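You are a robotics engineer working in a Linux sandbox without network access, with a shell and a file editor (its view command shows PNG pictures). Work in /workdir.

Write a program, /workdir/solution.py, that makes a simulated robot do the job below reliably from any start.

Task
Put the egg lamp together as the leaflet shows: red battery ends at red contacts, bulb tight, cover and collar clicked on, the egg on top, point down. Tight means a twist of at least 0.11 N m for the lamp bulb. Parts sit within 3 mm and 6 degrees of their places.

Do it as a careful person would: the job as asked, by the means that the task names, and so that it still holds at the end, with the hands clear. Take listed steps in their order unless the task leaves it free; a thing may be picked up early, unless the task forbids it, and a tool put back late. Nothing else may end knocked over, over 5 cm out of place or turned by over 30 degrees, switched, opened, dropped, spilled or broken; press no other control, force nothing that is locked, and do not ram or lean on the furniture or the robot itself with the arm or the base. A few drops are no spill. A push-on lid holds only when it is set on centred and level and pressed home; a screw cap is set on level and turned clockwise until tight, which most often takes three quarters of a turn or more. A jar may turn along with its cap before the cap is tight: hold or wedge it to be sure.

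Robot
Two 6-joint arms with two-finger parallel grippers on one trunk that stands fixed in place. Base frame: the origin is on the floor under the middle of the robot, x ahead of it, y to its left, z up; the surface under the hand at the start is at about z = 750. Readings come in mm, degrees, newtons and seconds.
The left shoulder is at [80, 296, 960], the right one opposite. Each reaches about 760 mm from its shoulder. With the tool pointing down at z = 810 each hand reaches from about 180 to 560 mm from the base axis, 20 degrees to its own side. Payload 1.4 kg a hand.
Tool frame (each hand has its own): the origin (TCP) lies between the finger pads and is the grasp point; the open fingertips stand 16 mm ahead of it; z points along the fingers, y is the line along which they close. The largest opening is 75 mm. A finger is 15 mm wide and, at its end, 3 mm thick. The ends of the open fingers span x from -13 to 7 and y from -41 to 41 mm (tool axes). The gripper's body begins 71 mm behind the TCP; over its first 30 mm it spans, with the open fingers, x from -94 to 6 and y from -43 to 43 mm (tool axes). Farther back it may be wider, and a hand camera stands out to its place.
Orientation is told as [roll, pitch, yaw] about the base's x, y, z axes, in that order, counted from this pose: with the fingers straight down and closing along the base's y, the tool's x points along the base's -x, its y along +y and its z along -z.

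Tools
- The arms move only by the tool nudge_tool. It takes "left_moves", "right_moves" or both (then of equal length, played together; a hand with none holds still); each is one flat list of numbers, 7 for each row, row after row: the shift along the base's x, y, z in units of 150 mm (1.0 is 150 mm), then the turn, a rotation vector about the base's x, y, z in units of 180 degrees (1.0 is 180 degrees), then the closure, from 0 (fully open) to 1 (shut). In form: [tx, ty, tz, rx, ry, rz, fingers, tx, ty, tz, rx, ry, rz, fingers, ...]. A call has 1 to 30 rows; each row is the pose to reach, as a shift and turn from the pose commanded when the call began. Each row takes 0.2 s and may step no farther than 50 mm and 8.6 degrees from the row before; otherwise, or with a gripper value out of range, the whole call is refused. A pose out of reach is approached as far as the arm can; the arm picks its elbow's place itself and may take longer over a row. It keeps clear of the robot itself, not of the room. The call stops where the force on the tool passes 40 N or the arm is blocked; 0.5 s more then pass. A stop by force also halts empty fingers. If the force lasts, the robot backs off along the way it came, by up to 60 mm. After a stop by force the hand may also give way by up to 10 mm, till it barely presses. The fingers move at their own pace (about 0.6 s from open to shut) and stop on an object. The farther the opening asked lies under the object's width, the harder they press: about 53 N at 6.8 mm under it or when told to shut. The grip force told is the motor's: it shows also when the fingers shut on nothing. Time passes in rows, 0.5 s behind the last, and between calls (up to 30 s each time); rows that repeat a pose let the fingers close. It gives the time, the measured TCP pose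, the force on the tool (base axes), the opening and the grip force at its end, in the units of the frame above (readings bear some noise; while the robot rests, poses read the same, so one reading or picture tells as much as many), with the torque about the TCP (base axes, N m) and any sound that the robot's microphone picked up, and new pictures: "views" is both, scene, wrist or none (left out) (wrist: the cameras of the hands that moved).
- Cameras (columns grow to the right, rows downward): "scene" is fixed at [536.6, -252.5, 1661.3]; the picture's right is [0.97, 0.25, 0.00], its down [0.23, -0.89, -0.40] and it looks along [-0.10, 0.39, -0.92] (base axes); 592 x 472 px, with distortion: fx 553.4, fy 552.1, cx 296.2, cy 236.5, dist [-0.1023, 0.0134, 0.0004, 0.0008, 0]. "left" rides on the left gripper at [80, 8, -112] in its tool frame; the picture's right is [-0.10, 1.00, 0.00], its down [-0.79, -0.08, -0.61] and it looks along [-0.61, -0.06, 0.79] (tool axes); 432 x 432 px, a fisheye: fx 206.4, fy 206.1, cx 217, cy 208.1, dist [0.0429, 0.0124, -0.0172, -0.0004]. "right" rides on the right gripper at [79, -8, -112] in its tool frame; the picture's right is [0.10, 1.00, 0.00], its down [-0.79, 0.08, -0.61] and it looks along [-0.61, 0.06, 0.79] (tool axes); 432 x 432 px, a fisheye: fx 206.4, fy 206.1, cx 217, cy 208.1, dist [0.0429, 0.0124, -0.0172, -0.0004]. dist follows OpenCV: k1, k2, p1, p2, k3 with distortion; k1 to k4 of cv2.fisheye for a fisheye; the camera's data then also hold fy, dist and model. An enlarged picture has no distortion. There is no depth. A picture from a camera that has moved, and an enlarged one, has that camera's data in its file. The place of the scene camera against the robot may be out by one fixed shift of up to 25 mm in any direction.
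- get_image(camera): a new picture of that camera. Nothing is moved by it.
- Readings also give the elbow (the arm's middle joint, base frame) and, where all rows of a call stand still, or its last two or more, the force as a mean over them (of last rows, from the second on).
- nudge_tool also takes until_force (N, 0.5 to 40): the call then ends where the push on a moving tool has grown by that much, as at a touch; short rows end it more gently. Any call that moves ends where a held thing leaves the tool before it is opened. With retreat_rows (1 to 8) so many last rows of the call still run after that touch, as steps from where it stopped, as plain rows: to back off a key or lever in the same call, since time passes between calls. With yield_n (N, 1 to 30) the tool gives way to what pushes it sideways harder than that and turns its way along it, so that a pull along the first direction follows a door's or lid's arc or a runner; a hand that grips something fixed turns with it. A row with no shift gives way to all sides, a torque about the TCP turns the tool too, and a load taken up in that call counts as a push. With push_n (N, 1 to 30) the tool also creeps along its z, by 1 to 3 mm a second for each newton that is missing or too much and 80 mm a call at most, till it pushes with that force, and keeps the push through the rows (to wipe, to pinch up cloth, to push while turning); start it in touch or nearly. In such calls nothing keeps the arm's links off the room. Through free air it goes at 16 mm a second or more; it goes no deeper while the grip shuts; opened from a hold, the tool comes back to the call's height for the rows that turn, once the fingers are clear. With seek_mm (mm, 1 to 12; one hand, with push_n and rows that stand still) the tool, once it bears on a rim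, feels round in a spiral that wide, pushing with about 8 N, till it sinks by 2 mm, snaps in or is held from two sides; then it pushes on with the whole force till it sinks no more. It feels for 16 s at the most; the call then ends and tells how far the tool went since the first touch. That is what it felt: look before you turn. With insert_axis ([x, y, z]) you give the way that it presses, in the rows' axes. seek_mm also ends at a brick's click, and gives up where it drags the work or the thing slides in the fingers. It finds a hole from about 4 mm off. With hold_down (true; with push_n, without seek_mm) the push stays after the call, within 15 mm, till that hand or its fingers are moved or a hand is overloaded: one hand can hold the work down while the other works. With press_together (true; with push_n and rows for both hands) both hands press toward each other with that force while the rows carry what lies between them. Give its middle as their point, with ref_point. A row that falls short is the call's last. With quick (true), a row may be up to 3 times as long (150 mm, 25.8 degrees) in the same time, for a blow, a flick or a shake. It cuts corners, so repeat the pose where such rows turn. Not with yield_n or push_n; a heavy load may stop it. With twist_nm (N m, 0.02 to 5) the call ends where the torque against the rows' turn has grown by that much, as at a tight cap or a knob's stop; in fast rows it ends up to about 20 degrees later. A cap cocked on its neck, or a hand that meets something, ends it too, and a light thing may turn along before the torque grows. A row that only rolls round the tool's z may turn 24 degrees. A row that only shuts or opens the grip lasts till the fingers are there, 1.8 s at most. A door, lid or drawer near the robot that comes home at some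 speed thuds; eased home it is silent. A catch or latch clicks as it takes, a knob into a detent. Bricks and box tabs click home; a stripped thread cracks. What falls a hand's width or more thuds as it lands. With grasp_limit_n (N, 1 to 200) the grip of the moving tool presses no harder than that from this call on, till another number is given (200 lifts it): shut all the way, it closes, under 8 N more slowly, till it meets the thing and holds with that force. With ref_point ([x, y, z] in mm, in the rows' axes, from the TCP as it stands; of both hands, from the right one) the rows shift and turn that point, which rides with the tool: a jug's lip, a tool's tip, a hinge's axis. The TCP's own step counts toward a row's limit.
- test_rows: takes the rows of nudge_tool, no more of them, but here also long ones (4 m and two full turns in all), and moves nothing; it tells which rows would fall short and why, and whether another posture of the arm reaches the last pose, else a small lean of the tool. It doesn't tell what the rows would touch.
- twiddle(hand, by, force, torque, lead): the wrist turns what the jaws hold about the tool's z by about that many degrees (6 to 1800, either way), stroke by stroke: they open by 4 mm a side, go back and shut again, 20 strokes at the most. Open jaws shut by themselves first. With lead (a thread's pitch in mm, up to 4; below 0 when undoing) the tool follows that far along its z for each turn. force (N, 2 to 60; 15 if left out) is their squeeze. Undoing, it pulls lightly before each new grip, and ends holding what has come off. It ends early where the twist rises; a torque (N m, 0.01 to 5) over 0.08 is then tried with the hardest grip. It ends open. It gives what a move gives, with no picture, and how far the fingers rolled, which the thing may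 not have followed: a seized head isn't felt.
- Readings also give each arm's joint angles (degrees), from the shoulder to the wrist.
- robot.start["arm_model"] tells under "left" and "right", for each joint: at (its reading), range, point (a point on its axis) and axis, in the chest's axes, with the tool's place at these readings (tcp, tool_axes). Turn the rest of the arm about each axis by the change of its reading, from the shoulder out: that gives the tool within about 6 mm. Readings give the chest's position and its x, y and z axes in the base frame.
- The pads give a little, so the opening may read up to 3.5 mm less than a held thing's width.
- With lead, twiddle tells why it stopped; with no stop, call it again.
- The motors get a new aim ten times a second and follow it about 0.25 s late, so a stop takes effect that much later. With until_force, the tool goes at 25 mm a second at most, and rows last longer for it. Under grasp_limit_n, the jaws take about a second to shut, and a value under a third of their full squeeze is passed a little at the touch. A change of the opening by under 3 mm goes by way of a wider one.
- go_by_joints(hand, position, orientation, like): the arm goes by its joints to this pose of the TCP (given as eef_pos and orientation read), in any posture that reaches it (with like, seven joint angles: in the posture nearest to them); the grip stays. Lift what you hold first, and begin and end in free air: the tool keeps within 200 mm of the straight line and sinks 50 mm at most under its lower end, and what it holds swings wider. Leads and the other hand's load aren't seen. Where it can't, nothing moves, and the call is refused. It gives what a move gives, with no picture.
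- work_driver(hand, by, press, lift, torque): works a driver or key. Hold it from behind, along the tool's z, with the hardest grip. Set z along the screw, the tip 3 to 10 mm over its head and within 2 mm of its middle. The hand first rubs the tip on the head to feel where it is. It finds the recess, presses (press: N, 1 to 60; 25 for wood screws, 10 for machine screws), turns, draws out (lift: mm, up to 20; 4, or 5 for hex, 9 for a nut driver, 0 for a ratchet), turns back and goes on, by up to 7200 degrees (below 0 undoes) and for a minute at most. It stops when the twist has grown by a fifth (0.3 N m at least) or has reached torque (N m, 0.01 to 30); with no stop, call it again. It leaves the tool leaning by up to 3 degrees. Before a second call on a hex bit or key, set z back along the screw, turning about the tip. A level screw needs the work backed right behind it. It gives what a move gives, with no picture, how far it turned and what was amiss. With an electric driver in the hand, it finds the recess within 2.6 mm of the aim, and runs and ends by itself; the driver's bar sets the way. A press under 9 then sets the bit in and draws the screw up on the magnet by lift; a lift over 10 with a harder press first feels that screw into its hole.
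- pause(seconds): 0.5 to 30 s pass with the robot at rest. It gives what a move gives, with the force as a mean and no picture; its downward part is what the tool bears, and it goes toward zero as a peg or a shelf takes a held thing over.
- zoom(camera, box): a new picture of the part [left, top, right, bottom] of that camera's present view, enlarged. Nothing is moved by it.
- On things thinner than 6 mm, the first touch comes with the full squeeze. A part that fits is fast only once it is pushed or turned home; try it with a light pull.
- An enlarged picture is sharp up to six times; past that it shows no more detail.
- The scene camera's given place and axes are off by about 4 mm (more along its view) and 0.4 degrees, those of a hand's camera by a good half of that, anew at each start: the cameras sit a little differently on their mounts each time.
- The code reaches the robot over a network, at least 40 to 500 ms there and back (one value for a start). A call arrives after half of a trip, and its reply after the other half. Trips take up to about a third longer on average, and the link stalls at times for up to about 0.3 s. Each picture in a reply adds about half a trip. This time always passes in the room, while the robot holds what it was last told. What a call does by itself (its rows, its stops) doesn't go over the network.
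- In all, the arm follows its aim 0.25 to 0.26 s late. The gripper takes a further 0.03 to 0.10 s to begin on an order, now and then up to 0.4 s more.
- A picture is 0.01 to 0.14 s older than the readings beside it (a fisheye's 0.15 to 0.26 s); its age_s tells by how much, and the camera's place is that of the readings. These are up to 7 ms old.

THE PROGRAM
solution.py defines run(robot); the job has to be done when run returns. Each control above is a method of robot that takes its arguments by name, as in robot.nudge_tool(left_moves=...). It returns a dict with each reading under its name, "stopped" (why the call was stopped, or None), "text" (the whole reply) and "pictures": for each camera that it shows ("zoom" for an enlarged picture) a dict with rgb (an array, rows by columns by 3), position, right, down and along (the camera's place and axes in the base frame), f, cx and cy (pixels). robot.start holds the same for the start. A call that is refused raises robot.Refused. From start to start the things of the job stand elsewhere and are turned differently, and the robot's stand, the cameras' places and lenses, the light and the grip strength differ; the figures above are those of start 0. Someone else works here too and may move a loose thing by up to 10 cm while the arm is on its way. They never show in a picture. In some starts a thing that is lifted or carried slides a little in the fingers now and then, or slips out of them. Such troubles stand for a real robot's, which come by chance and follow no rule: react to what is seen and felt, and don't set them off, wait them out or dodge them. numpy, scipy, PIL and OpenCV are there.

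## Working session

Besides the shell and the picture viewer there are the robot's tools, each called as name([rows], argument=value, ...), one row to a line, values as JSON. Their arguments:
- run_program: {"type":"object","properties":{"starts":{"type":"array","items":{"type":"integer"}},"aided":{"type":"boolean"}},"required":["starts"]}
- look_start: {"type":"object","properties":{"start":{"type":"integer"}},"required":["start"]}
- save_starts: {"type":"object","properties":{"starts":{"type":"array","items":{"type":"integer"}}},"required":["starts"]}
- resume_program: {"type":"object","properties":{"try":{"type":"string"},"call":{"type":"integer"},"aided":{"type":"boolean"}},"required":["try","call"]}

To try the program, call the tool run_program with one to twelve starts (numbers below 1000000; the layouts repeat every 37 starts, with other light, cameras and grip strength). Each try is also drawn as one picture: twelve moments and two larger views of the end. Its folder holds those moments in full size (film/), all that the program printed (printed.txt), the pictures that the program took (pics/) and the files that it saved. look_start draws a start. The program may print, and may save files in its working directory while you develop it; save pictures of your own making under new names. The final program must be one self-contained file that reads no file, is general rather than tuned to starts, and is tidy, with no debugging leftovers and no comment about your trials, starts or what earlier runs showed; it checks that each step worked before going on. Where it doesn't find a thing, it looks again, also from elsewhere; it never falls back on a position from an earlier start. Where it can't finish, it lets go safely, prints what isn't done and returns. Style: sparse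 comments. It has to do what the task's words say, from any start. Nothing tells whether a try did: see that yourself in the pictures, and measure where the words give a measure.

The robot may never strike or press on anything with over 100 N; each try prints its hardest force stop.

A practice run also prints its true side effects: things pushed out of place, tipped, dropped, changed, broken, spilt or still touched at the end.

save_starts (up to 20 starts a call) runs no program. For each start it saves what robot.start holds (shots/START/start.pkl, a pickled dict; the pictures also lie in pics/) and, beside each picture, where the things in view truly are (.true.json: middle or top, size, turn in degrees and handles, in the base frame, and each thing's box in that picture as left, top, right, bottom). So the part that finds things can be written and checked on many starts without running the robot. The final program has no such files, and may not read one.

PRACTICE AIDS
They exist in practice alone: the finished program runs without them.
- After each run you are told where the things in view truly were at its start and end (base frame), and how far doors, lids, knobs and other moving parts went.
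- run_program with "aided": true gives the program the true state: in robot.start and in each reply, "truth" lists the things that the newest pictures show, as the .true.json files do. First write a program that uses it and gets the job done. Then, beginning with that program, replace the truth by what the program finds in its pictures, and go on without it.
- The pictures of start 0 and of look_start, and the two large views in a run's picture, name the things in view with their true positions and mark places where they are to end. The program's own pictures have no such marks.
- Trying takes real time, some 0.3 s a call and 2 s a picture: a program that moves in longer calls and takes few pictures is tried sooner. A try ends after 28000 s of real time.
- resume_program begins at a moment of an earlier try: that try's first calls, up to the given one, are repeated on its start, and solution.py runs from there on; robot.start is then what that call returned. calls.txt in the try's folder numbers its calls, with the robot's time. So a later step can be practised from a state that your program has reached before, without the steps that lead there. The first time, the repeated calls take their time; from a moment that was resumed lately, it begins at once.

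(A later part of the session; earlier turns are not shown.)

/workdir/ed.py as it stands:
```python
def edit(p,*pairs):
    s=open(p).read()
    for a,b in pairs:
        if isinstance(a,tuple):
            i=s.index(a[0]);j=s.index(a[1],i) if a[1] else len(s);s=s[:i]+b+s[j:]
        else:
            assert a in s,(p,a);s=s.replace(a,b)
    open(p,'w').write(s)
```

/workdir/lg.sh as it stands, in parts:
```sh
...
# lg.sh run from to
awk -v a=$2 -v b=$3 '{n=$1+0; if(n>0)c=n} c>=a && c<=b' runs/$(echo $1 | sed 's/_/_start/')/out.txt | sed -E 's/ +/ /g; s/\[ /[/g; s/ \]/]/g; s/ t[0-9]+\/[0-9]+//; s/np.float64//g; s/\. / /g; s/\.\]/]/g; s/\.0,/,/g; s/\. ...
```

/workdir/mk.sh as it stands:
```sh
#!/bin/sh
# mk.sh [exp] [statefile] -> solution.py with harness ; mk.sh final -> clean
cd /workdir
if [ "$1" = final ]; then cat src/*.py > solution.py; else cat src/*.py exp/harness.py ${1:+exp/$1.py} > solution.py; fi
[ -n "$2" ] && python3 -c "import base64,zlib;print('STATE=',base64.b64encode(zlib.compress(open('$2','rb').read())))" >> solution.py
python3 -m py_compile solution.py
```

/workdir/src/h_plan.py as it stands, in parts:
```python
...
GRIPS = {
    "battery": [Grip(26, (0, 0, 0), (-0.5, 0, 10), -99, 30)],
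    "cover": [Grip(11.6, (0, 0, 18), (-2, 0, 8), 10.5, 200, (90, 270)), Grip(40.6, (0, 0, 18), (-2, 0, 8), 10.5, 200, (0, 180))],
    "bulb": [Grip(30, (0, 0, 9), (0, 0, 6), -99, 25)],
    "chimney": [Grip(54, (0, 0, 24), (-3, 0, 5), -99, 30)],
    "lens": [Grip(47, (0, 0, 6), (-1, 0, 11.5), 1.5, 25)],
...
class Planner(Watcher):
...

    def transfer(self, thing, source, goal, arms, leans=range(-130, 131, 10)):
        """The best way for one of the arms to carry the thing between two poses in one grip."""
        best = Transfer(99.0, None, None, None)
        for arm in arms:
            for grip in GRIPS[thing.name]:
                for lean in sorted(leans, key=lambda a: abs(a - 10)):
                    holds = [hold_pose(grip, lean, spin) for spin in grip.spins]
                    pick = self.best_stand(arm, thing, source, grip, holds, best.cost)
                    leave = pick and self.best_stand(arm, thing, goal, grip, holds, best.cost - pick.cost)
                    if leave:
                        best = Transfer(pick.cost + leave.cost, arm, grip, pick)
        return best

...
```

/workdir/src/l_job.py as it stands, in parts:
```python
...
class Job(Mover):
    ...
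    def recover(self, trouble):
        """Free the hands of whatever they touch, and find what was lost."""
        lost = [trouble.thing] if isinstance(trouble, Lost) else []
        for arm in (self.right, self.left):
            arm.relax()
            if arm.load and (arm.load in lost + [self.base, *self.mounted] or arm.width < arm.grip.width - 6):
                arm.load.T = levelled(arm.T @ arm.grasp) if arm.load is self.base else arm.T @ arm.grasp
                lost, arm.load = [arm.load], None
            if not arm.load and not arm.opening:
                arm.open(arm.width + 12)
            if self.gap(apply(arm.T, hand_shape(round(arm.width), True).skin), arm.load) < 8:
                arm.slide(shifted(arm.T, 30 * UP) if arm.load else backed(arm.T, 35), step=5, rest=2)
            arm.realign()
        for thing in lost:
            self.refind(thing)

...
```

```bash
cd /workdir && python3 - <<'E'
from ed import edit
edit('src/h_plan.py',('def transfer(self, thing, source, goal, arms, leans=range(-130, 131, 10)):','def transfer(self, thing, source, goal):'),
('        for arm in arms:\n            for grip in GRIPS','        for arm in (self.right, self.left):\n            for grip in GRIPS'),
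('sorted(leans, key=lambda a: abs(a - 10))','sorted(range(-130, 131, 10), key=lambda a: abs(a - 10))'))
E
cat dev.py; ./mk.sh e8; export OMP_NUM_THREADS=1; (timeout 500 python3 t3.py 3 0 > tmp/t3a.txt 2>&1 &  timeout 500 python3 t3.py 18 12 > tmp/t3b.txt 2>&1; wait); cat tmp/t3a.txt tmp/t3b.txt
```

```text
import glob,json,pickle,os,sys,time
from PIL import Image
from scipy import optimize
for f in sorted(glob.glob('/workdir/src/*.py')): exec(compile(open(f).read(),f,'exec'))
from mont import mont
np.set_printoptions(precision=2,suppress=True,linewidth=200)
def load(f):
    d=json.load(open(f[:-4]+'.json'));d['rgb']=np.array(Image.open(f).convert('RGB'));return View(d)
def truths(s):
    seen={}
    for c in('scene','left','right'):
        for t in json.load(open(f'/workdir/shots/{s}/pics/000_{c}.true.json'))['things']: seen[(t['name'],tuple(t['centre']))]=t
    return list(seen.values())
def tr(s,name): return [t for t in truths(s) if t['name'].endswith(name)]
def bright(im,g=0.6):
    im=im/max(1,np.percentile(im,99.5));return (np.clip(im,0,1)**g*255).astype(np.uint8)
def grid(im,k=2,step=20,box=None):
    x0,y0=(0,0) if box is None else box[:2]
    if box is not None: im=im[box[1]:box[3],box[0]:box[2]]
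    im=cv2.resize(bright(im),None,fx=k,fy=k,interpolation=cv2.INTER_CUBIC)
    for x in range(-(x0%step),im.shape[1]//k,step):
        cv2.putText(im,str(x+x0),(x*k,26),0,0.35,(0,255,255))
        for y in range(-(y0%step),im.shape[0]//k,step): cv2.circle(im,(x*k+k//2,y*k+k//2),1,(0,255,255),-1)
    for y in range(-(y0%step),im.shape[0]//k,step): cv2.putText(im,str(y+y0),(0,y*k),0,0.35,(0,255,255))
    return im
def draw(v,items,k=2,crop=None):
    im=cv2.resize(bright(v.rgb),None,fx=k,fy=k,interpolation=cv2.INTER_CUBIC);U=[]
    for it in items:
        sh,T=it[:2]
        P,t=outline(v,sh,T,(list(it[2]) if len(it)>2 else [])+v.screens)
        if not len(P):continue
        u,n=normals(v,T,P,t);o,w=edge_offsets(v,u,n,1.0);U.append(u)
        for p,ww in zip(u,w): cv2.circle(im,tuple(int(x) for x in((p+.5)*k-.5)*8),10,(0,255,0) if ww>.4 else(255,0,255),-1,cv2.LINE_AA,3)
    if crop and U:
        U=np.concatenate(U);c=(U.min(0)+U.max(0))/2*k;r=(U.max(0)-U.min(0)).max()/2*k*1.15
        im=cv2.resize(cv2.getRectSubPix(im,(int(2*r),int(2*r)),tuple(c)),(crop,crop),interpolation=cv2.INTER_AREA)
    return im

def rough(v,sh,T,reach=35,yaws=(0,),prior=None,top=6,tilts=((0,0),)):
    mm=norm(T[:3,3]-v.T[:3,3])/v.f[0];S=lattice(reach,max(0.8,2.5*mm))
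    Ts=[pose(T[:3,3]+unit(T[:3,3]-v.T[:3,3])*dz,rot([a,b,0])@rz(y)@T[:3,:3]) for y in yaws for dz in(-16,-8,0,8,16) for a,b in tilts]
    sc=sweep(v,sh,Ts,S,2.5);o=np.argsort(-sc.max(1))[:top]
    return max((refine([v],sh,shifted(Ts[i],S[sc[i].argmax()]),spread(10,5) if prior is None else prior,sigmas=(12,8,5,3,2,1.4,1)) for i in o),key=lambda f:f.score)
import inspect
from scipy.spatial import cKDTree
def defaults(make): return {k:v.default for k,v in inspect.signature(make).parameters.items()}
def tune(make,par,obs,fixed=(),sigmas=(4,3,2,2,1.4,1.4,1),prior=None,sd=2.0):
    free=[k for k in par if k not in fixed];par=dict(par);p0=dict(par);prior=spread(10,3) if prior is None else prior
    for sg in sigmas:
        sh=make(**par);alt=[make(**{**par,k:par[k]+.2}) for k in free];K=len(free);N=K+6*len(obs)
        H=np.zeros((N,N));g=np.zeros(N);H[:K,:K]=np.eye(K)/sd**2;g[:K]=[(p0[k]-par[k])/sd**2 for k in free];sc=[]
        for i,(v,T) in enumerate(obs):
            P,t=outline(v,sh,T,v.screens);u,n=normals(v,T,P,t);o,w=edge_offsets(v,u,n,sg);W=apply(T,P);sc.append(w.mean())
            J=np.stack([((v.project(W+.1*e)-u)*n).sum(-1)*10 for e in np.eye(3)],-1);J=np.c_[J,np.cross(W-T[:3,3],J)*math.pi/180]
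            D=[]
            for a in alt:
                P2,t2=a.edges(apply(inv(T),v.T[:3,3]));u2,n2=normals(v,T,P2,t2)
                d,j=cKDTree(np.c_[P2,n2*6]).query(np.c_[P,n*6])
                x=((u2[j]-u)*unit(n+n2[j])).sum(-1)/.2;x[(d>3)|(abs(x)>2.2*np.linalg.norm(J[:,:3],axis=1))]=0;D.append(x)
            J=np.c_[np.array(D).T,J];ix=np.r_[:K,K+6*i:K+6*i+6]
            H[np.ix_(ix,ix)]+=J.T@(J*w[:,None])/4;g[ix]+=J.T@(w*o)/4;H[K+6*i:K+6*i+6,K+6*i:K+6*i+6]+=prior
        x=np.linalg.solve(H,g)
        for k,d in zip(free,x):par[k]+=d
        for i,o in enumerate(obs):o[1]=refine([o[0]],make(**par),stepped(o[1],x[K+6*i:K+6*i+6]),prior,sigmas=(sg,)).T
    print(np.array(sc),', '.join(f'{k}={v:.2f}' for k,v in par.items()),flush=True)
    return par
def runlog(d):
    "list of (name,kw,reply,{cam:View}) with pictures attached"
    L=pickle.load(open(d+'/log.pkl','rb'));out=[]
    files={c:sorted(glob.glob(f'{d}/pics/*_{c}.png'),key=lambda f:int(f.split('/')[-1].split('_')[0])) for c in('left','right','scene','zoom')};k={c:0 for c in files}
    for n,kw,r in L:
        V={}
        for c in r['pictures']:
            V[c]=files[c][k[c]];k[c]+=1
        out.append((n,kw,r,V))
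    return out
def read(r,h): return pose(r[h+'_eef_pos'],Rotation.from_euler('xyz',r[h+'_orientation'],degrees=True).as_matrix()@FINGERS_DOWN)
3 cost 9.4 6.2 from [658. -38.] -144 to [ 468. -106.] 141 sock 612 435 t1
    battery 5.5 r lean 80 [relay 0.7 l lean 100 + 1.2 r lean 100] t13; battery 2.9 r lean 70 t1; cover 6.1 l lean 40 [relay 0.1 l lean 10 + 5.7 r lean 40] t2; bulb 0.0 r lean 10 t0; chimney 0.6 l lean 20 t0; lens 0.9 r lean 20 t0; collar 1.6 r lean 20 t1; egg 0.2 r lean 10 t0
0 cost 5.5 5.5 from [619. -14.] 12 to [ 478. -155.] 132 sock 669 427 t1
    battery 1.9 r lean 100 t1; battery 1.6 r lean 80 t1; cover 5.6 r lean 40 [relay 0.1 l lean 10 + 0.3 r lean 10] t1; bulb 0.0 r lean 10 t0; chimney 2.5 l lean 30 t0; lens 2.7 l lean 30 t0; collar 1.6 r lean 20 t1; egg 0.2 r lean 10 t0
18 cost 9.8 4.1 from [595. -75.] -120 to [ 454. -138.] -135 sock 548 388 t1
    battery 2.1 r lean 100 t1; battery 1.1 r lean 80 t1; cover 2.7 l lean 30 t0; bulb 0.2 r lean 10 t0; chimney 2.9 l lean 30 t0; lens 2.5 r lean 20 t0; collar 0.7 r lean 10 t1; egg 0.0 r lean 10 t0
12 cost 21.4 19.1 from [708.  -8.] 34 to [ 557. -158.] 139 sock 752 496 t1
    battery 3.0 r lean 110 t1; battery 4.4 r lean 70 [relay 0.7 l lean 100 + 10.3 r lean 80] t10; cover 99.0 None lean None [relay 0.1 l lean 10 + 5.8 r lean 40] t2; bulb 0.6 r lean 20 t0; chimney 5.8 l lean 40 [relay 0.6 l lean 20 + 5.6 r lean 40] t3; lens 2.7 r lean 30 t0; collar 4.9 r lean 30 [relay 2.4 l lean 10 + 1.6 r lean 20] t12; egg 0.6 r lean 20 t0
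```

View /workdir/start0/pics/000_scene.png

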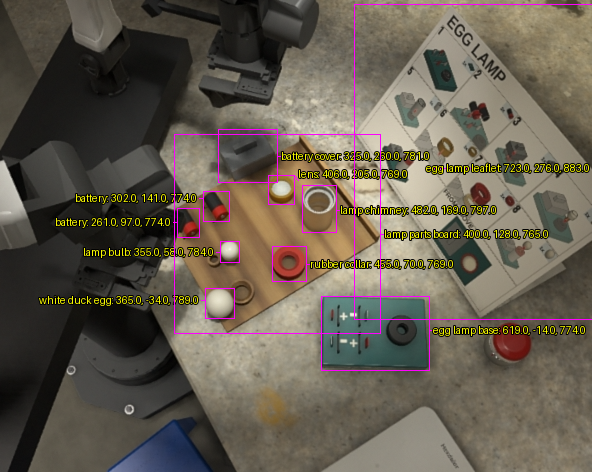

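run_program(starts=[0,2,3,12,14,18,5,7], aided=true)

```text
start 0: the program ran to its end; ended at 136 s after 42 calls; force stops 1, the hardest at 44 N; side effects: candler base is still touched; picture: runs/011_start0/film.png
truly, at the start (base frame, mm): egg lamp base middle [619.0, -14.0, 774.0], turned 12.0 degrees; battery middle [261.0, 97.0, 774.0], turned -43.0 degrees; battery middle [302.0, 141.0, 774.0], turned -43.0 degrees; lamp chimney middle [482.0, 169.0, 797.0], turned 32.0 degrees; lens middle [406.0, 205.0, 769.0], turned -117.0 degrees; white duck egg middle [365.0, -34.0, 789.0], turned 70.0 degrees; battery cover middle [325.0, 260.0, 781.0], turned -49.0 degrees; lamp bulb middle [355.0, 58.0, 784.0], turned 56.0 degrees; rubber collar middle [455.0, 70.0, 769.0], turned -43.0 degrees; lamp parts board middle [400.0, 128.0, 765.0], turned -43.0 degrees; egg lamp leaflet middle [723.0, 276.0, 883.0], turned -48.0 degrees
truly, at the end (base frame, mm): egg lamp base middle [558.0, -54.0, 774.0], turned 15.0 degrees; battery middle [261.0, 97.0, 774.0], turned -43.0 degrees; battery middle [302.0, 141.0, 774.0], turned -43.0 degrees; lamp chimney middle [482.0, 169.0, 797.0], turned 32.0 degrees; lens middle [406.0, 205.0, 769.0], turned -117.0 degrees; white duck egg middle [365.0, -34.0, 789.0], turned 70.0 degrees; battery cover middle [325.0, 260.0, 781.0], turned -49.0 degrees; lamp bulb middle [355.0, 58.0, 784.0], turned 56.0 degrees; rubber collar middle [455.0, 70.0, 769.0], turned -43.0 degrees; timer dial middle [834.0, 14.0, 798.0], turned to 0.0 degrees (shut 0.0, open 355.0); kitchen timer middle [834.0, 14.0, 767.0], turned -45.0 degrees; kitchen scale middle [707.0, -240.0, 759.0], turned -45.0 degrees; lamp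 parts board middle [400.0, 128.0, 765.0], turned -43.0 degrees; egg lamp leaflet middle [723.0, 276.0, 883.0], turned -48.0 degrees
truly, parts that move: kitchen scale tare button slides from 0 (shut) to 2 (open) mm: -0 at the start, -0 to -0 on the way, -0 at the end; timer dial turns from 0 (shut) to 355 (open) degrees: 0 at the start, 0 to 0 on the way, 0 at the end
<run_path>.Trouble: stopped in row 3 (right hand): the force on the tool passed its limit at 44 N (the readings are from after the stop); the commande

start 2: the program ran to its end; ended at 471 s after 166 calls; force stops 0; side effects: none; picture: runs/011_start2/film.png
truly, at the start (base frame, mm): egg lamp base middle [540.0, -84.0, 774.0], turned 56.0 degrees; battery middle [269.0, 98.0, 774.0], turned -44.0 degrees; battery middle [311.0, 141.0, 774.0], turned -44.0 degrees; lamp chimney middle [405.0, 287.0, 797.0], turned -91.0 degrees; lens middle [458.0, 163.0, 769.0], turned 112.0 degrees; white duck egg middle [383.0, -56.0, 789.0], turned 161.0 degrees; battery cover middle [319.0, 224.0, 783.0], turned -129.0 degrees; lamp bulb middle [372.0, 28.0, 784.0], turned 149.0 degrees; rubber collar middle [471.0, 48.0, 769.0], turned 115.0 degrees; lamp parts board middle [408.0, 127.0, 765.0], turned -44.0 degrees
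truly, at the end (base frame, mm): egg lamp base middle [510.0, -143.0, 774.0], turned 130.0 degrees; battery middle [519.0, -190.0, 793.0], turned -51.0 degrees; battery middle [552.0, -161.0, 793.0], turned 130.0 degrees; lamp chimney middle [405.0, 287.0, 797.0], turned -91.0 degrees; lens middle [458.0, 163.0, 769.0], turned 112.0 degrees; white duck egg middle [383.0, -56.0, 789.0], turned 161.0 degrees; battery cover middle [536.0, -176.0, 804.0], turned 129.0 degrees; lamp bulb middle [483.0, -111.0, 814.0], turned 130.0 degrees; rubber collar middle [471.0, 48.0, 769.0], turned 115.0 degrees; lamp parts board middle [408.0, 127.0, 765.0], turned -44.0 degrees; wide aluminium pot middle [151.0, 840.0, 838.0], turned -45.0 degrees
truly, parts that move: kitchen scale tare button slides from 0 (shut) to 2 (open) mm: -0 at the start, -0 to -0 on the way, -0 at the end; timer dial turns from 0 (shut) to 355 (open) degrees: 0 at the start, 0 to 0 on the way, 0 at the end
<run_path>.Trouble: no hand can bring the bulb to its place

start 3: the program ran to its end; ended at 1270 s after 552 calls; force stops 0; side effects: candler chimney is still touched; picture: runs/011_start3/film.png
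truly, at the start (base frame, mm): egg lamp base middle [658.0, -38.0, 774.0], turned -144.0 degrees; battery middle [282.0, 160.0, 774.0], turned -58.0 degrees; battery middle [333.0, 191.0, 774.0], turned -58.0 degrees; lamp chimney middle [553.0, 169.0, 797.0], turned 127.0 degrees; lens middle [392.0, 135.0, 769.0], turned -22.0 degrees; white duck egg middle [387.0, -72.0, 772.0], turned 67.0 degrees; battery cover middle [400.0, 258.0, 784.0], turned -81.0 degrees; lamp bulb middle [289.0, 87.0, 784.0], turned 103.0 degrees; rubber collar middle [462.0, 83.0, 769.0], turned -58.0 degrees; lamp parts board middle [424.0, 154.0, 765.0], turned -58.0 degrees; egg lamp leaflet middle [722.0, 320.0, 883.0], turned -45.0 degrees
truly, at the end (base frame, mm): egg lamp base middle [481.0, -106.0, 774.0], turned 137.0 degrees; battery middle [526.0, -117.0, 793.0], turned 137.0 degrees; battery middle [497.0, -151.0, 793.0], turned -43.0 degrees; lamp chimney middle [451.0, -78.0, 817.0], turned 83.0 degrees; lens middle [392.0, 135.0, 769.0], turned -22.0 degrees; white duck egg middle [349.0, -78.0, 772.0], turned 177.0 degrees; battery cover middle [511.0, -135.0, 804.0], turned -43.0 degrees; lamp bulb middle [450.0, -78.0, 808.0], turned -102.0 degrees; rubber collar middle [462.0, 83.0, 769.0], turned -58.0 degrees; lamp parts board middle [424.0, 154.0, 765.0], turned -58.0 degrees; kitchen scale middle [743.0, -205.0, 759.0], turned -45.0 degrees; kitchen scale tare button middle [721.0, -304.0, 769.0], slid to -0.0 (shut 0.0, open 2.0); wide aluminium pot middle [151.0, 840.0, 838.0], turned -45.0 degrees; timer dial middle [870.0, 50.0, 798.0], turned to 0.0 degrees (shut 0.0, open 355.0); kitchen timer middle [870.0, 50.0, 767.0], turned -45.0 degrees
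truly, parts that move: timer dial turns from 0 (shut) to 355 (open) degrees: 0 at the start, 0 to 0 on the way, 0 at the end; kitchen scale tare button slides from 0 (shut) to 2 (open) mm: -0 at the start, -0 to -0 on the way, -0 at the end
<run_path>.Trouble: the fingers missed the base

start 12: the program ran to its end; ended at 499 s after 196 calls; force stops 0; side effects: none; picture: runs/011_start12/film.png
truly, at the start (base frame, mm): egg lamp base middle [708.0, -8.0, 774.0], turned 34.0 degrees; battery middle [356.0, 108.0, 774.0], turned -45.0 degrees; battery middle [398.0, 150.0, 774.0], turned -45.0 degrees; lamp chimney middle [583.0, 147.0, 797.0], turned -50.0 degrees; lens middle [484.0, 117.0, 769.0], turned -45.0 degrees; white duck egg middle [525.0, 1.0, 789.0], turned -124.0 degrees; battery cover middle [346.0, 309.0, 776.0], turned 124.0 degrees; lamp bulb middle [438.0, 67.0, 784.0], turned -10.0 degrees; rubber collar middle [548.0, 74.0, 769.0], turned -45.0 degrees; lamp parts board middle [495.0, 134.0, 765.0], turned -45.0 degrees
truly, at the end (base frame, mm): egg lamp base middle [550.0, -127.0, 774.0], turned 116.0 degrees; lamp chimney middle [583.0, 147.0, 797.0], turned -50.0 degrees; lens middle [484.0, 117.0, 769.0], turned -45.0 degrees; white duck egg middle [482.0, 7.0, 790.0], turned -129.0 degrees; battery cover middle [569.0, -165.0, 804.0], turned 116.0 degrees; lamp bulb middle [532.0, -90.0, 814.0], turned 131.0 degrees; rubber collar middle [548.0, 74.0, 769.0], turned -45.0 degrees; lamp parts board middle [495.0, 134.0, 765.0], turned -45.0 degrees; kitchen scale middle [813.0, -205.0, 759.0], turned -45.0 degrees; kitchen scale tare button middle [791.0, -305.0, 769.0], slid to -0.0 (shut 0.0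, open 2.0); egg lamp leaflet middle [780.0, 294.0, 883.0], turned -38.0 degrees
truly, parts that move: kitchen scale tare button slides from 0 (shut) to 2 (open) mm: -0 at the start, -0 to -0 on the way, -0 at the end; timer dial turns from 0 (shut) to 355 (open) degrees: 0 at the start, 0 to 0 on the way, 0 at the end
<run_path>.Trouble: the bulb is out of reach

start 14: the program ran to its end; ended at 907 s after 417 calls; force stops 0; side effects: none; picture: runs/011_start14/film.png
truly, at the start (base frame, mm): egg lamp base middle [646.0, -102.0, 774.0], turned -160.0 degrees; battery middle [320.0, 72.0, 774.0], turned -45.0 degrees; battery middle [363.0, 115.0, 774.0], turned -45.0 degrees; lamp chimney middle [554.0, 101.0, 797.0], turned 131.0 degrees; lens middle [283.0, 181.0, 761.0], turned -76.0 degrees; white duck egg middle [550.0, -186.0, 772.0], turned 100.0 degrees; battery cover middle [491.0, 179.0, 784.0], turned -68.0 degrees; lamp bulb middle [367.0, -39.0, 776.0], turned 144.0 degrees; rubber collar middle [472.0, 38.0, 769.0], turned -110.0 degrees; lamp parts board middle [460.0, 99.0, 765.0], turned -45.0 degrees
truly, at the end (base frame, mm): egg lamp base middle [534.0, -158.0, 774.0], turned 146.0 degrees; battery middle [556.0, -199.0, 793.0], turned -34.0 degrees; battery middle [580.0, -163.0, 793.0], turned 146.0 degrees; lamp chimney middle [500.0, -135.0, 817.0], turned 92.0 degrees; lens middle [500.0, -135.0, 856.0], turned -120.0 degrees; white duck egg middle [500.0, -135.0, 897.0], turned 69.0 degrees; battery cover middle [569.0, -181.0, 804.0], turned -34.0 degrees; lamp bulb middle [499.0, -134.0, 807.0], turned -54.0 degrees; rubber collar middle [500.0, -135.0, 868.0], turned -110.0 degrees; boiled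 egg middle [255.0, 706.0, 847.0], turned 60.0 degrees; boiled egg middle [225.0, 738.0, 857.0], turned 115.0 degrees; boiled egg middle [61.0, 710.0, 848.0], turned 171.0 degrees; partly peeled egg middle [230.0, 807.0, 884.0], turned 32.0 degrees; wide aluminium pot middle [186.0, 804.0, 838.0], turned -45.0 degrees; speckled boiled egg middle [290.0, 850.0, 860.0], turned 127.0 degrees
truly, parts that move: kitchen scale tare button slides from 0 (shut) to 2 (open) mm: -0 at the start, -0 to -0 on the way, -0 at the end; timer dial turns from 0 (shut) to 355 (open) degrees: 0 at the start, 0 to 0 on the way, 0 at the end

start 18: the program ran to its end; ended at 767 s after 321 calls; force stops 0; side effects: none; picture: runs/011_start18/film.png
truly, at the start (base frame, mm): egg lamp base middle [595.0, -75.0, 774.0], turned -120.0 degrees; battery middle [244.0, 70.0, 774.0], turned -45.0 degrees; battery middle [287.0, 113.0, 774.0], turned -45.0 degrees; lamp chimney middle [515.0, 89.0, 797.0], turned 76.0 degrees; lens middle [438.0, 127.0, 769.0], turned -136.0 degrees; white duck egg middle [425.0, -160.0, 772.0], turned -58.0 degrees; battery cover middle [344.0, 253.0, 782.0], turned 130.0 degrees; lamp bulb middle [363.0, -1.0, 784.0], turned 121.0 degrees; rubber collar middle [457.0, 19.0, 769.0], turned 55.0 degrees; lamp parts board middle [384.0, 97.0, 765.0], turned -45.0 degrees; egg lamp leaflet middle [676.0, 242.0, 883.0], turned -54.0 degrees
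truly, at the end (base frame, mm): egg lamp base middle [480.0, -162.0, 774.0], turned 143.0 degrees; lamp chimney middle [447.0, -137.0, 817.0], turned 36.0 degrees; lens middle [447.0, -136.0, 856.0], turned -159.0 degrees; white duck egg middle [447.0, -137.0, 897.0], turned -80.0 degrees; battery cover middle [513.0, -187.0, 804.0], turned 143.0 degrees; lamp bulb middle [446.0, -137.0, 807.0], turned 88.0 degrees; rubber collar middle [447.0, -137.0, 868.0], turned 44.0 degrees; boiled egg middle [130.0, 689.0, 851.0], turned -171.0 degrees; boiled egg middle [84.0, 692.0, 860.0], turned -56.0 degrees; wide aluminium pot middle [116.0, 804.0, 838.0], turned -45.0 degrees; lamp parts board middle [384.0, 97.0, 765.0], turned -45.0 degrees
truly, parts that move: timer dial turns from 0 (shut) to 355 (open) degrees: 0 at the start, 0 to 0 on the way, 0 at the end; kitchen scale tare button slides from 0 (shut) to 2 (open) mm: -0 at the start, -0 to -0 on the way, -0 at the end

start 5: the program ran to its end; ended at 640 s after 268 calls; force stops 0; side effects: none; picture: runs/011_start5/film.png
truly, at the start (base frame, mm): egg lamp base middle [652.0, -78.0, 774.0], turned 128.0 degrees; battery middle [314.0, 67.0, 774.0], turned -34.0 degrees; battery middle [347.0, 117.0, 774.0], turned -34.0 degrees; lamp chimney middle [508.0, 169.0, 797.0], turned 62.0 degrees; lens middle [451.0, 101.0, 769.0], turned 143.0 degrees; white duck egg middle [434.0, -78.0, 781.0], turned 107.0 degrees; battery cover middle [343.0, 226.0, 782.0], turned -91.0 degrees; lamp bulb middle [412.0, 39.0, 784.0], turned 38.0 degrees; rubber collar middle [550.0, 69.0, 769.0], turned -31.0 degrees; lamp parts board middle [446.0, 120.0, 765.0], turned -34.0 degrees
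truly, at the end (base frame, mm): egg lamp base middle [534.0, -156.0, 774.0], turned 143.0 degrees; battery middle [554.0, -199.0, 793.0], turned -38.0 degrees; battery middle [581.0, -164.0, 793.0], turned 143.0 degrees; lamp chimney middle [501.0, -131.0, 817.0], turned 22.0 degrees; lens middle [502.0, -131.0, 856.0], turned 118.0 degrees; white duck egg middle [434.0, -78.0, 781.0], turned 107.0 degrees; battery cover middle [568.0, -181.0, 804.0], turned 143.0 degrees; lamp bulb middle [501.0, -130.0, 808.0], turned -165.0 degrees; rubber collar middle [501.0, -131.0, 868.0], turned -44.0 degrees; boiled egg middle [201.0, 689.0, 851.0], turned -171.0 degrees; boiled egg middle [155.0, 692.0, 860.0], turned -56.0 degrees; boiled egg middle [181.0, 728.0, 857.0], turned -151.0 degrees; lamp parts board middle [446.0, 120.0, 765.0], turned -34.0 degrees; boiled egg middle [140.0, 746.0, 850.0], turned -52.0 degrees; boiled egg middle [61.0, 710.0, 848.0], turned 171.0 degrees; boiled egg middle [178.0, 770.0, 848.0], turned 10.0 degrees
truly, parts that move: timer dial turns from 0 (shut) to 355 (open) degrees: 0 at the start, 0 to 0 on the way, 0 at the end; kitchen scale tare button slides from 0 (shut) to 2 (open) mm: -0 at the start, -0 to -0 on the way, -0 at the end
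<run_path>.Trouble: no hand can bring the egg to its place

start 7: the program ran to its end; ended at 536 s after 211 calls; force stops 0; side effects: candler cover is still touched; picture: runs/011_start7/film.png
truly, at the start (base frame, mm): egg lamp base middle [653.0, -72.0, 774.0], turned -102.0 degrees; battery middle [257.0, 42.0, 774.0], turned -47.0 degrees; battery middle [301.0, 83.0, 774.0], turned -47.0 degrees; lamp chimney middle [530.0, 84.0, 797.0], turned -33.0 degrees; lens middle [361.0, 38.0, 769.0], turned 60.0 degrees; white duck egg middle [378.0, -63.0, 790.0], turned -47.0 degrees; battery cover middle [374.0, 251.0, 781.0], turned 20.0 degrees; lamp bulb middle [323.0, -36.0, 784.0], turned -35.0 degrees; rubber collar middle [448.0, 1.0, 769.0], turned -47.0 degrees; lamp parts board middle [397.0, 63.0, 765.0], turned -47.0 degrees; egg lamp leaflet middle [732.0, 234.0, 883.0], turned -54.0 degrees
truly, at the end (base frame, mm): egg lamp base middle [508.0, -167.0, 774.0], turned 141.0 degrees; battery middle [528.0, -211.0, 793.0], turned -39.0 degrees; battery middle [555.0, -177.0, 793.0], turned 142.0 degrees; lamp chimney middle [530.0, 84.0, 797.0], turned -33.0 degrees; lens middle [361.0, 38.0, 769.0], turned 60.0 degrees; white duck egg middle [378.0, -63.0, 790.0], turned -47.0 degrees; battery cover middle [375.0, 251.0, 813.0], turned 20.0 degrees; lamp bulb middle [323.0, -36.0, 784.0], turned -35.0 degrees; rubber collar middle [448.0, 1.0, 769.0], turned -47.0 degrees; lamp parts board middle [397.0, 63.0, 765.0], turned -47.0 degrees; egg lamp leaflet middle [732.0, 234.0, 883.0], turned -54.0 degrees; boiled egg middle [220.0, 628.0, 841.0], turned -8.0 degrees; boiled egg middle [258.0, 653.0, 842.0],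 turned -144.0 degrees; boiled egg middle [219.0, 671.0, 847.0], turned 60.0 degrees
truly, parts that move: timer dial turns from 0 (shut) to 355 (open) degrees: 0 at the start, 0 to 0 on the way, 0 at the end; kitchen scale tare button slides from 0 (shut) to 2 (open) mm: -0 at the start, -0 to -0 on the way, -0 at the end
<run_path>.Trouble: there is no place to leave the cover
```

```bash
cd /workdir; for s in 14 18 5; do echo == $s; grep -E "TAKE|SET|CHECK |TROUBLE|FINAL|heard" runs/011_start$s/out.txt | sed -E 's/ +/ /g; s/np.float64//g; s/ t[0-9]+\/[0-9]+ .*(heard.*)/ \1/' | cut -c1-170; done
```

```text
== 14
 24 TAKE egg right 45 cost 0.7 lean 60 tilt 8 52
 39 SET egg at [ 79.5 -101.7 40.8] want [ 80. -100. 39.]
 42 TAKE base right 47 cost 0.7 lean 25 tilt 25 65
 52 TAKE base right 47 cost 0.0 lean 10 tilt 10 65
 62 TAKE battery right 26 cost 1.4 lean 100 tilt 10 44
 77 SET battery at [-43. 22.2 42.6] want [-42. 22. 43.]
 80 CHECK battery [-41.1 21.6 42.2] [-57.3 -1. 0.1] TRUE [([-41.2, 21.7, 43.0], 11, -180.0)]
 80 TAKE battery right 26 cost 0.9 lean 70 tilt 20 44
 97 SET battery at [-42.4 -22.1 42.1] want [-42. -22. 43.]
 100 CHECK battery [-41.1 -21.7 42.5] [57.3 -1.5 -0.3] TRUE [([-41.2, 21.7, 43.0], 11, -180.0), ([-40.9, -21.6, 43.0], 11, 0.0)]
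 100 TAKE cover left 40.6 cost 0.2 lean 10 tilt 9 59
 116 SET cover at [ -46. -104.4 36.3] want [ -45. -105. 34.]
 119 TAKE cover right 11.6 cost 0.3 lean 20 tilt 20 30
135 heard: snap
 135 SET cover at [-41.5 1.7 54. ] want [-42. 0. 54.]
 139 CHECK cover [-42.1 0.8 55.2] [ 0. -0.2 57.3] TRUE [([-42.4, 0.3, 54.0], 0, -180.0)]
 139 TAKE bulb right 30 cost 0.0 lean 10 tilt 10 48
 153 SET bulb at [42.5 -0.2 64.2] want [42. 0. 64.]
 157 CHECK bulb [42.6 0.5 65.5] [-0.2 0.3 57.3] TRUE [([41.9, 0.5, 64.0], 0, -20.0)]
 157 TAKE bulb right 30 cost 0.0 lean 0 tilt 0 48
 167 CHECK bulb [42.6 -0.4 64.6] [ 0. -0.2 57.3] TRUE [([41.9, 0.5, 63.0], 0, 136.0)]
 167 TAKE bulb right 30 cost 0.0 lean 0 tilt 0 48
 178 CHECK bulb [42.7 -0.5 63.1] [-0. -0.3 57.3] TRUE [([42.4, -0.3, 61.0], 0, -68.0)]
 178 TAKE bulb right 30 cost 0.0 lean 0 tilt 0 48
 190 CHECK bulb [42.6 -0.4 61.5] [-0.1 -0.3 57.3] TRUE [([42.4, -0.3, 60.0], 0, 88.0)]
 190 TAKE bulb right 30 cost 0.0 lean 0 tilt 0 48
 201 CHECK bulb [42.7 -0.5 59.9] [-0.1 -0.3 57.3] TRUE [([42.4, -0.3, 58.0], 0, -116.0)]
 201 TAKE bulb right 30 cost 0.0 lean 0 tilt 0 48
 213 CHECK bulb [42.1 0.6 59.1] [-0.5 0. 57.3] TRUE [([42.4, -0.3, 57.0], 0, 160.0)]
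 213 TAKE chimney left 54 cost 0.3 lean 20 tilt 19 72
 228 SET chimney at [-16.3 -60.3 47.2] want [-15. -60. 47.]
 231 TAKE chimney right 54 cost 0.0 lean 10 tilt 10 72
 247 SET chimney at [43.1 -0.3 67.4] want [42. 0. 67.]
 251 CHECK chimney [42.1 0.2 67.7] [-0.6 0.2 57.3] TRUE [([41.0, -0.1, 67.0], 0, -54.0)]
 251 TAKE lens right 47 cost 0.3 lean 20 tilt 19 65
 266 SET lens at [ 42.1 0.3 106.8] want [ 42. 0. 106.]
 270 CHECK lens [ 41.8 -0.9 105.3] [-0. 0.2 57.3] TRUE [([41.6, -0.9, 106.0], 0, 94.0)]
 270 TAKE collar right 56 cost 1.0 lean 20 tilt 19 63
284 heard: snap
 284 SET collar at [ 42.2 0.6 117.4] want [ 42. 0. 117.]
 288 CHECK collar [ 41.7 0.1 117.8] [-0.1 0. 57.3] TRUE [([41.0, -0.1, 118.0], 0, 104.0)]
 288 TAKE egg right 45 cost 2.6 lean 30 tilt 37 63
 304 SET egg at [ 42.8 -2.4 148.4] want [ 42. 0. 145.]
 308 CHECK egg [ 42.2 -0.5 150.3] [ 2.1 1. 57.3] TRUE [([41.6, -0.9, 147.0], 3, -75.0)]
 308 TROUBLE the egg does not sit right
 312 TAKE egg right 45 cost 0.2 lean 10 tilt 12 63
 327 SET egg at [ 43.5 2.4 147.1] want [ 42. 0. 145.]
 331 CHECK egg [ 43.2 1.6 149.2] [ 1.4 1.1 57.3] TRUE [([41.0, -0.1, 147.0], 1, -76.0)]
 331 TROUBLE the egg does not sit right
 333 TAKE egg right 45 cost 0.2 lean 10 tilt 12 63
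 348 SET egg at [ 43.7 2. 147.9] want [ 42. 0. 145.]
 352 CHECK egg [ 43.6 2. 150.1] [ 1.7 1.8 57.2] TRUE [([41.9, 0.5, 147.0], 1, -81.0)]
 352 TROUBLE the egg does not sit right
 354 TAKE egg right 45 cost 0.1 lean 10 tilt 12 63
 369 SET egg at [ 44.2 2. 147. ] want [ 42. 0. 145.]
 373 CHECK egg [ 43.3 1.7 149.1] [ 1.5 1.8 57.3] TRUE [([41.9, 0.5, 147.0], 1, -77.0)]
 373 TROUBLE the egg does not sit right
 375 TAKE egg right 45 cost 0.1 lean 10 tilt 12 63
 390 SET egg at [ 43.5 1.7 146.9] want [ 42. 0. 145.]
 394 CHECK egg [ 43.1 1.5 149.4] [ 0.1 0.3 57.3] TRUE [([41.0, -0.1, 147.0], 2, -77.0)]
 394 TROUBLE the egg does not sit right
 396 TAKE egg right 45 cost 0.3 lean 20 tilt 20 63
 411 SET egg at [ 43.1 0.6 146.3] want [ 42. 0. 145.]
 415 CHECK egg [ 42.6 1.6 148. ] [ 0.3 2.1 57.3] TRUE [([41.0, -0.1, 147.0], 1, -77.0)]
FINAL collar [([41.0, -0.1, 118.0], 0, 104.0)]
FINAL battery [([-41.2, 21.7, 43.0], 11, -180.0), ([-40.9, -21.6, 43.0], 11, 0.0)]
FINAL battery [([-41.2, 21.7, 43.0], 11, -180.0), ([-40.9, -21.6, 43.0], 11, 0.0)]
FINAL lens [([41.0, -0.1, 106.0], 0, 94.0)]
FINAL cover [([-41.9, -0.5, 54.0], 0, -180.0)]
FINAL chimney [([41.0, -0.1, 67.0], 0, -54.0)]
FINAL egg [([41.0, -0.1, 147.0], 1, -77.0)]
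FINAL bulb [([42.4, -0.3, 57.0], 0, 160.0)]
== 18
 24 TAKE egg right 45 cost 2.0 lean 60 tilt 12 63
 39 SET egg at [ 78.1 -96. 40.7] want [ 80. -100. 39.]
 42 TAKE base right 47 cost 0.7 lean 25 tilt 25 65
 54 TAKE base right 47 cost 0.0 lean 10 tilt 10 65
 64 TAKE battery right 26 cost 1.7 lean 100 tilt 10 44
 79 SET battery at [-41.9 23.1 42.6] want [-42. 22. 43.]
 82 CHECK battery [-41.7 21.4 42.7] [-57.3 -0.5 -0. ] TRUE [([-41.2, 21.5, 43.0], 8, -180.0)]
 82 TAKE battery right 26 cost 0.4 lean 80 tilt 10 44
 99 SET battery at [-41.9 -21.5 41.6] want [-42. -22. 43.]
 102 CHECK battery [-41.3 -22.6 42.3] [57.3 -0.4 -0.6] TRUE [([-41.7, -22.7, 43.0], 11, 0.0), ([-41.2, 21.5, 43.0], 8, -180.0)]
 102 TAKE cover left 40.6 cost 0.3 lean 10 tilt 1 59
 117 SET cover at [ -44.8 -103.8 36.9] want [ -45. -105. 34.]
 120 TAKE cover right 11.6 cost 0.0 lean 10 tilt 10 30
136 heard: snap
 136 SET cover at [-41.5 0.4 54.3] want [-42. 0. 54.]
 140 CHECK cover [-41.9 0.5 55.5] [ 0.3 -0.2 57.3] TRUE [([-42.2, -0.5, 54.0], 0, 0.0)]
 140 TAKE bulb right 30 cost 0.6 lean 10 tilt 10 48
 142 TROUBLE the bulb is not where it was
 151 TAKE bulb left 30 cost 3.1 lean 40 tilt 41 48
 167 SET bulb at [41.5 0.5 64.4] want [42. 0. 64.]
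 171 CHECK bulb [42. -0.1 64. ] [ 0.1 -0.3 57.3] TRUE [([42.0, -0.9, 64.0], 0, 124.0)]
 171 TAKE bulb right 30 cost 0.0 lean 0 tilt 0 48
 182 CHECK bulb [42. -0. 63.2] [ 0.2 0. 57.3] TRUE [([42.0, -0.9, 63.0], 0, -80.0)]
 182 TAKE bulb right 30 cost 0.0 lean 0 tilt 0 48
 193 CHECK bulb [42. -0. 61.6] [ 0.1 0. 57.3] TRUE [([42.0, -0.9, 61.0], 0, 74.0)]
 193 TAKE bulb right 30 cost 0.0 lean 0 tilt 0 48
 204 CHECK bulb [42. -0. 60.] [ 0.1 0. 57.3] TRUE [([42.0, -0.9, 60.0], 0, -131.0)]
 204 TAKE bulb right 30 cost 0.0 lean 0 tilt 0 48
 215 CHECK bulb [42. -0.1 58.4] [ 0.1 0. 57.3] TRUE [([42.2, 0.5, 58.0], 0, 25.0)]
 215 TAKE bulb right 30 cost 0.0 lean 0 tilt 0 48
 228 CHECK bulb [42.1 -0. 57.5] [-0. 0.2 57.3] TRUE [([42.2, 0.5, 57.0], 0, -55.0)]
 228 TAKE chimney left 54 cost 1.1 lean 30 tilt 28 72
 243 SET chimney at [43. -0.7 66.6] want [42. 0. 67.]
 246 CHECK chimney [42.8 0.2 67.6] [-1.3 -0.2 57.3] TRUE [([42.2, 0.5, 67.0], 0, -107.0)]
 246 TAKE lens right 47 cost 1.1 lean 30 tilt 29 65
 263 SET lens at [ 40.8 -2.8 106.2] want [ 42. 0. 106.]
 267 CHECK lens [ 40.8 -2.4 104.6] [-0.2 0. 57.3] TRUE [([42.0, -0.9, 106.0], 0, 58.0)]
 267 TAKE collar right 56 cost 0.8 lean 20 tilt 20 74
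281 heard: snap
 281 SET collar at [ 42.4 -0.1 117.1] want [ 42. 0. 117.]
 285 CHECK collar [ 42.1 0.2 117.8] [-0.2 0.1 57.3] TRUE [([41.4, -0.1, 118.0], 0, -99.0)]
 285 TAKE egg right 45 cost 0.2 lean 30 tilt 6 63
 287 TROUBLE the egg is not where it was
 294 TAKE egg left 45 cost 2.0 lean 40 tilt 32 63
 297 TROUBLE the egg has moved
 299 TAKE egg left 45 cost 0.7 lean 40 tilt 17 63
 315 SET egg at [ 42.5 -1. 145.9] want [ 42. 0. 145.]
 319 CHECK egg [ 43. -1.2 147.1] [-3. -2.8 57.2] TRUE [([41.4, -0.1, 147.0], 2, 137.0)]
FINAL collar [([41.4, -0.1, 118.0], 0, -99.0)]
FINAL battery [([-40.9, -22.1, 43.0], 11, 0.0), ([-41.2, 21.5, 43.0], 9, -180.0)]
FINAL battery [([-40.9, -22.1, 43.0], 11, 0.0), ([-41.2, 21.5, 43.0], 9, -180.0)]
FINAL lens [([42.0, -0.9, 106.0], 0, 58.0)]
FINAL cover [([-41.4, 0.1, 54.0], 0, 0.0)]
FINAL chimney [([41.4, -0.1, 67.0], 0, -107.0)]
FINAL egg [([41.4, -0.1, 147.0], 2, 137.0)]
FINAL bulb [([42.2, 0.5, 57.0], 0, -55.0)]
== 5
 24 TAKE base right 47 cost 2.1 lean 35 tilt 35 65
 35 TAKE base right 47 cost 0.0 lean 10 tilt 10 65
 45 TAKE battery right 26 cost 0.7 lean 100 tilt 10 44
 60 SET battery at [-42.8 22.5 42.4] want [-42. 22. 43.]
 63 CHECK battery [-42.2 22.1 41.7] [-57.3 -0.1 0. ] TRUE [([-41.9, 22.3, 43.0], 11, 179.0)]
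 63 TAKE battery right 26 cost 1.4 lean 70 tilt 20 44
 80 SET battery at [-41.3 -21.8 43.6] want [-42. -22. 43.]
 84 CHECK battery [-41.2 -22. 42.9] [57.3 0.1 0. ] TRUE [([-41.9, 22.3, 43.0], 11, 179.0), ([-42.4, -21.9, 43.0], 11, 0.0)]
 84 TAKE cover right 40.6 cost 2.6 lean 30 tilt 28 59
101 heard: snap
 101 SET cover at [-41.9 1.2 54. ] want [-42. 0. 54.]
 105 CHECK cover [-41.4 0.2 54.8] [ 0.3 -0. 57.3] TRUE [([-42.2, -0.5, 54.0], 0, 0.0)]
 105 TAKE bulb right 30 cost 0.0 lean 10 tilt 10 48
 119 SET bulb at [42.4 -0.2 64.2] want [42. 0. 64.]
 123 CHECK bulb [42.2 0.2 64.7] [ 0.1 -0. 57.3] TRUE [([41.4, -0.1, 64.0], 0, -130.0)]
 123 TAKE bulb right 30 cost 0.0 lean 0 tilt 0 48
 134 CHECK bulb [42.5 -0.3 64.1] [ 0. -0.2 57.3] TRUE [([41.4, -0.1, 63.0], 0, 26.0)]
 134 TAKE bulb right 30 cost 0.0 lean 0 tilt 0 48
 146 CHECK bulb [42.5 -0.3 62.6] [ 0.2 -0.3 57.3] TRUE [([41.4, -0.1, 61.0], 0, -177.0)]
 146 TAKE bulb right 30 cost 0.0 lean 0 tilt 0 48
 158 CHECK bulb [42.3 -0.2 60.9] [ 0.2 -0.3 57.3] TRUE [([41.4, -0.1, 60.0], 0, -21.0)]
 158 TAKE bulb right 30 cost 0.0 lean 0 tilt 0 48
 170 CHECK bulb [42.4 -0.2 59.3] [ 0.1 -0.3 57.3] TRUE [([41.4, -0.1, 58.0], 0, 133.0)]
 170 TAKE bulb right 30 cost 0.0 lean 0 tilt 0 48
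 182 CHECK bulb [42. 0.4 58.6] [-0.1 -0. 57.3] TRUE [([42.0, -0.9, 58.0], 0, 52.0)]
 182 TAKE chimney left 54 cost 0.0 lean 10 tilt 10 72
 197 SET chimney at [-76.9 0.7 47.1] want [-75. 0. 47.]
 200 TAKE chimney right 54 cost 1.2 lean 30 tilt 30 72
 217 SET chimney at [43. 0.5 67.7] want [42. 0. 67.]
 221 CHECK chimney [41.2 -0.1 66.9] [-1.1 -1.8 57.3] TRUE [([40.6, -0.7, 67.0], 0, -121.0)]
 221 TAKE lens right 47 cost 0.5 lean 20 tilt 20 65
 235 SET lens at [ 42.3 1. 106. ] want [ 42. 0. 106.]
 239 CHECK lens [ 42. 0.6 106. ] [-0.1 -0.1 57.3] TRUE [([40.8, 0.7, 106.0], 0, -25.0)]
 239 TAKE collar right 56 cost 3.2 lean 40 tilt 39 74
253 heard: snap
 253 SET collar at [ 42. 0.5 117.4] want [ 42. 0. 117.]
 257 CHECK collar [ 41.1 -1.1 117. ] [ 0.1 -0.1 57.3] TRUE [([41.4, -0.1, 118.0], 0, 173.0)]
 257 TROUBLE no hand can bring the egg to its place
 260 TROUBLE no hand can bring the egg to its place
 262 TROUBLE no hand can bring the egg to its place
 264 TROUBLE no hand can bring the egg to its place
 266 TROUBLE no hand can bring the egg to its place
```

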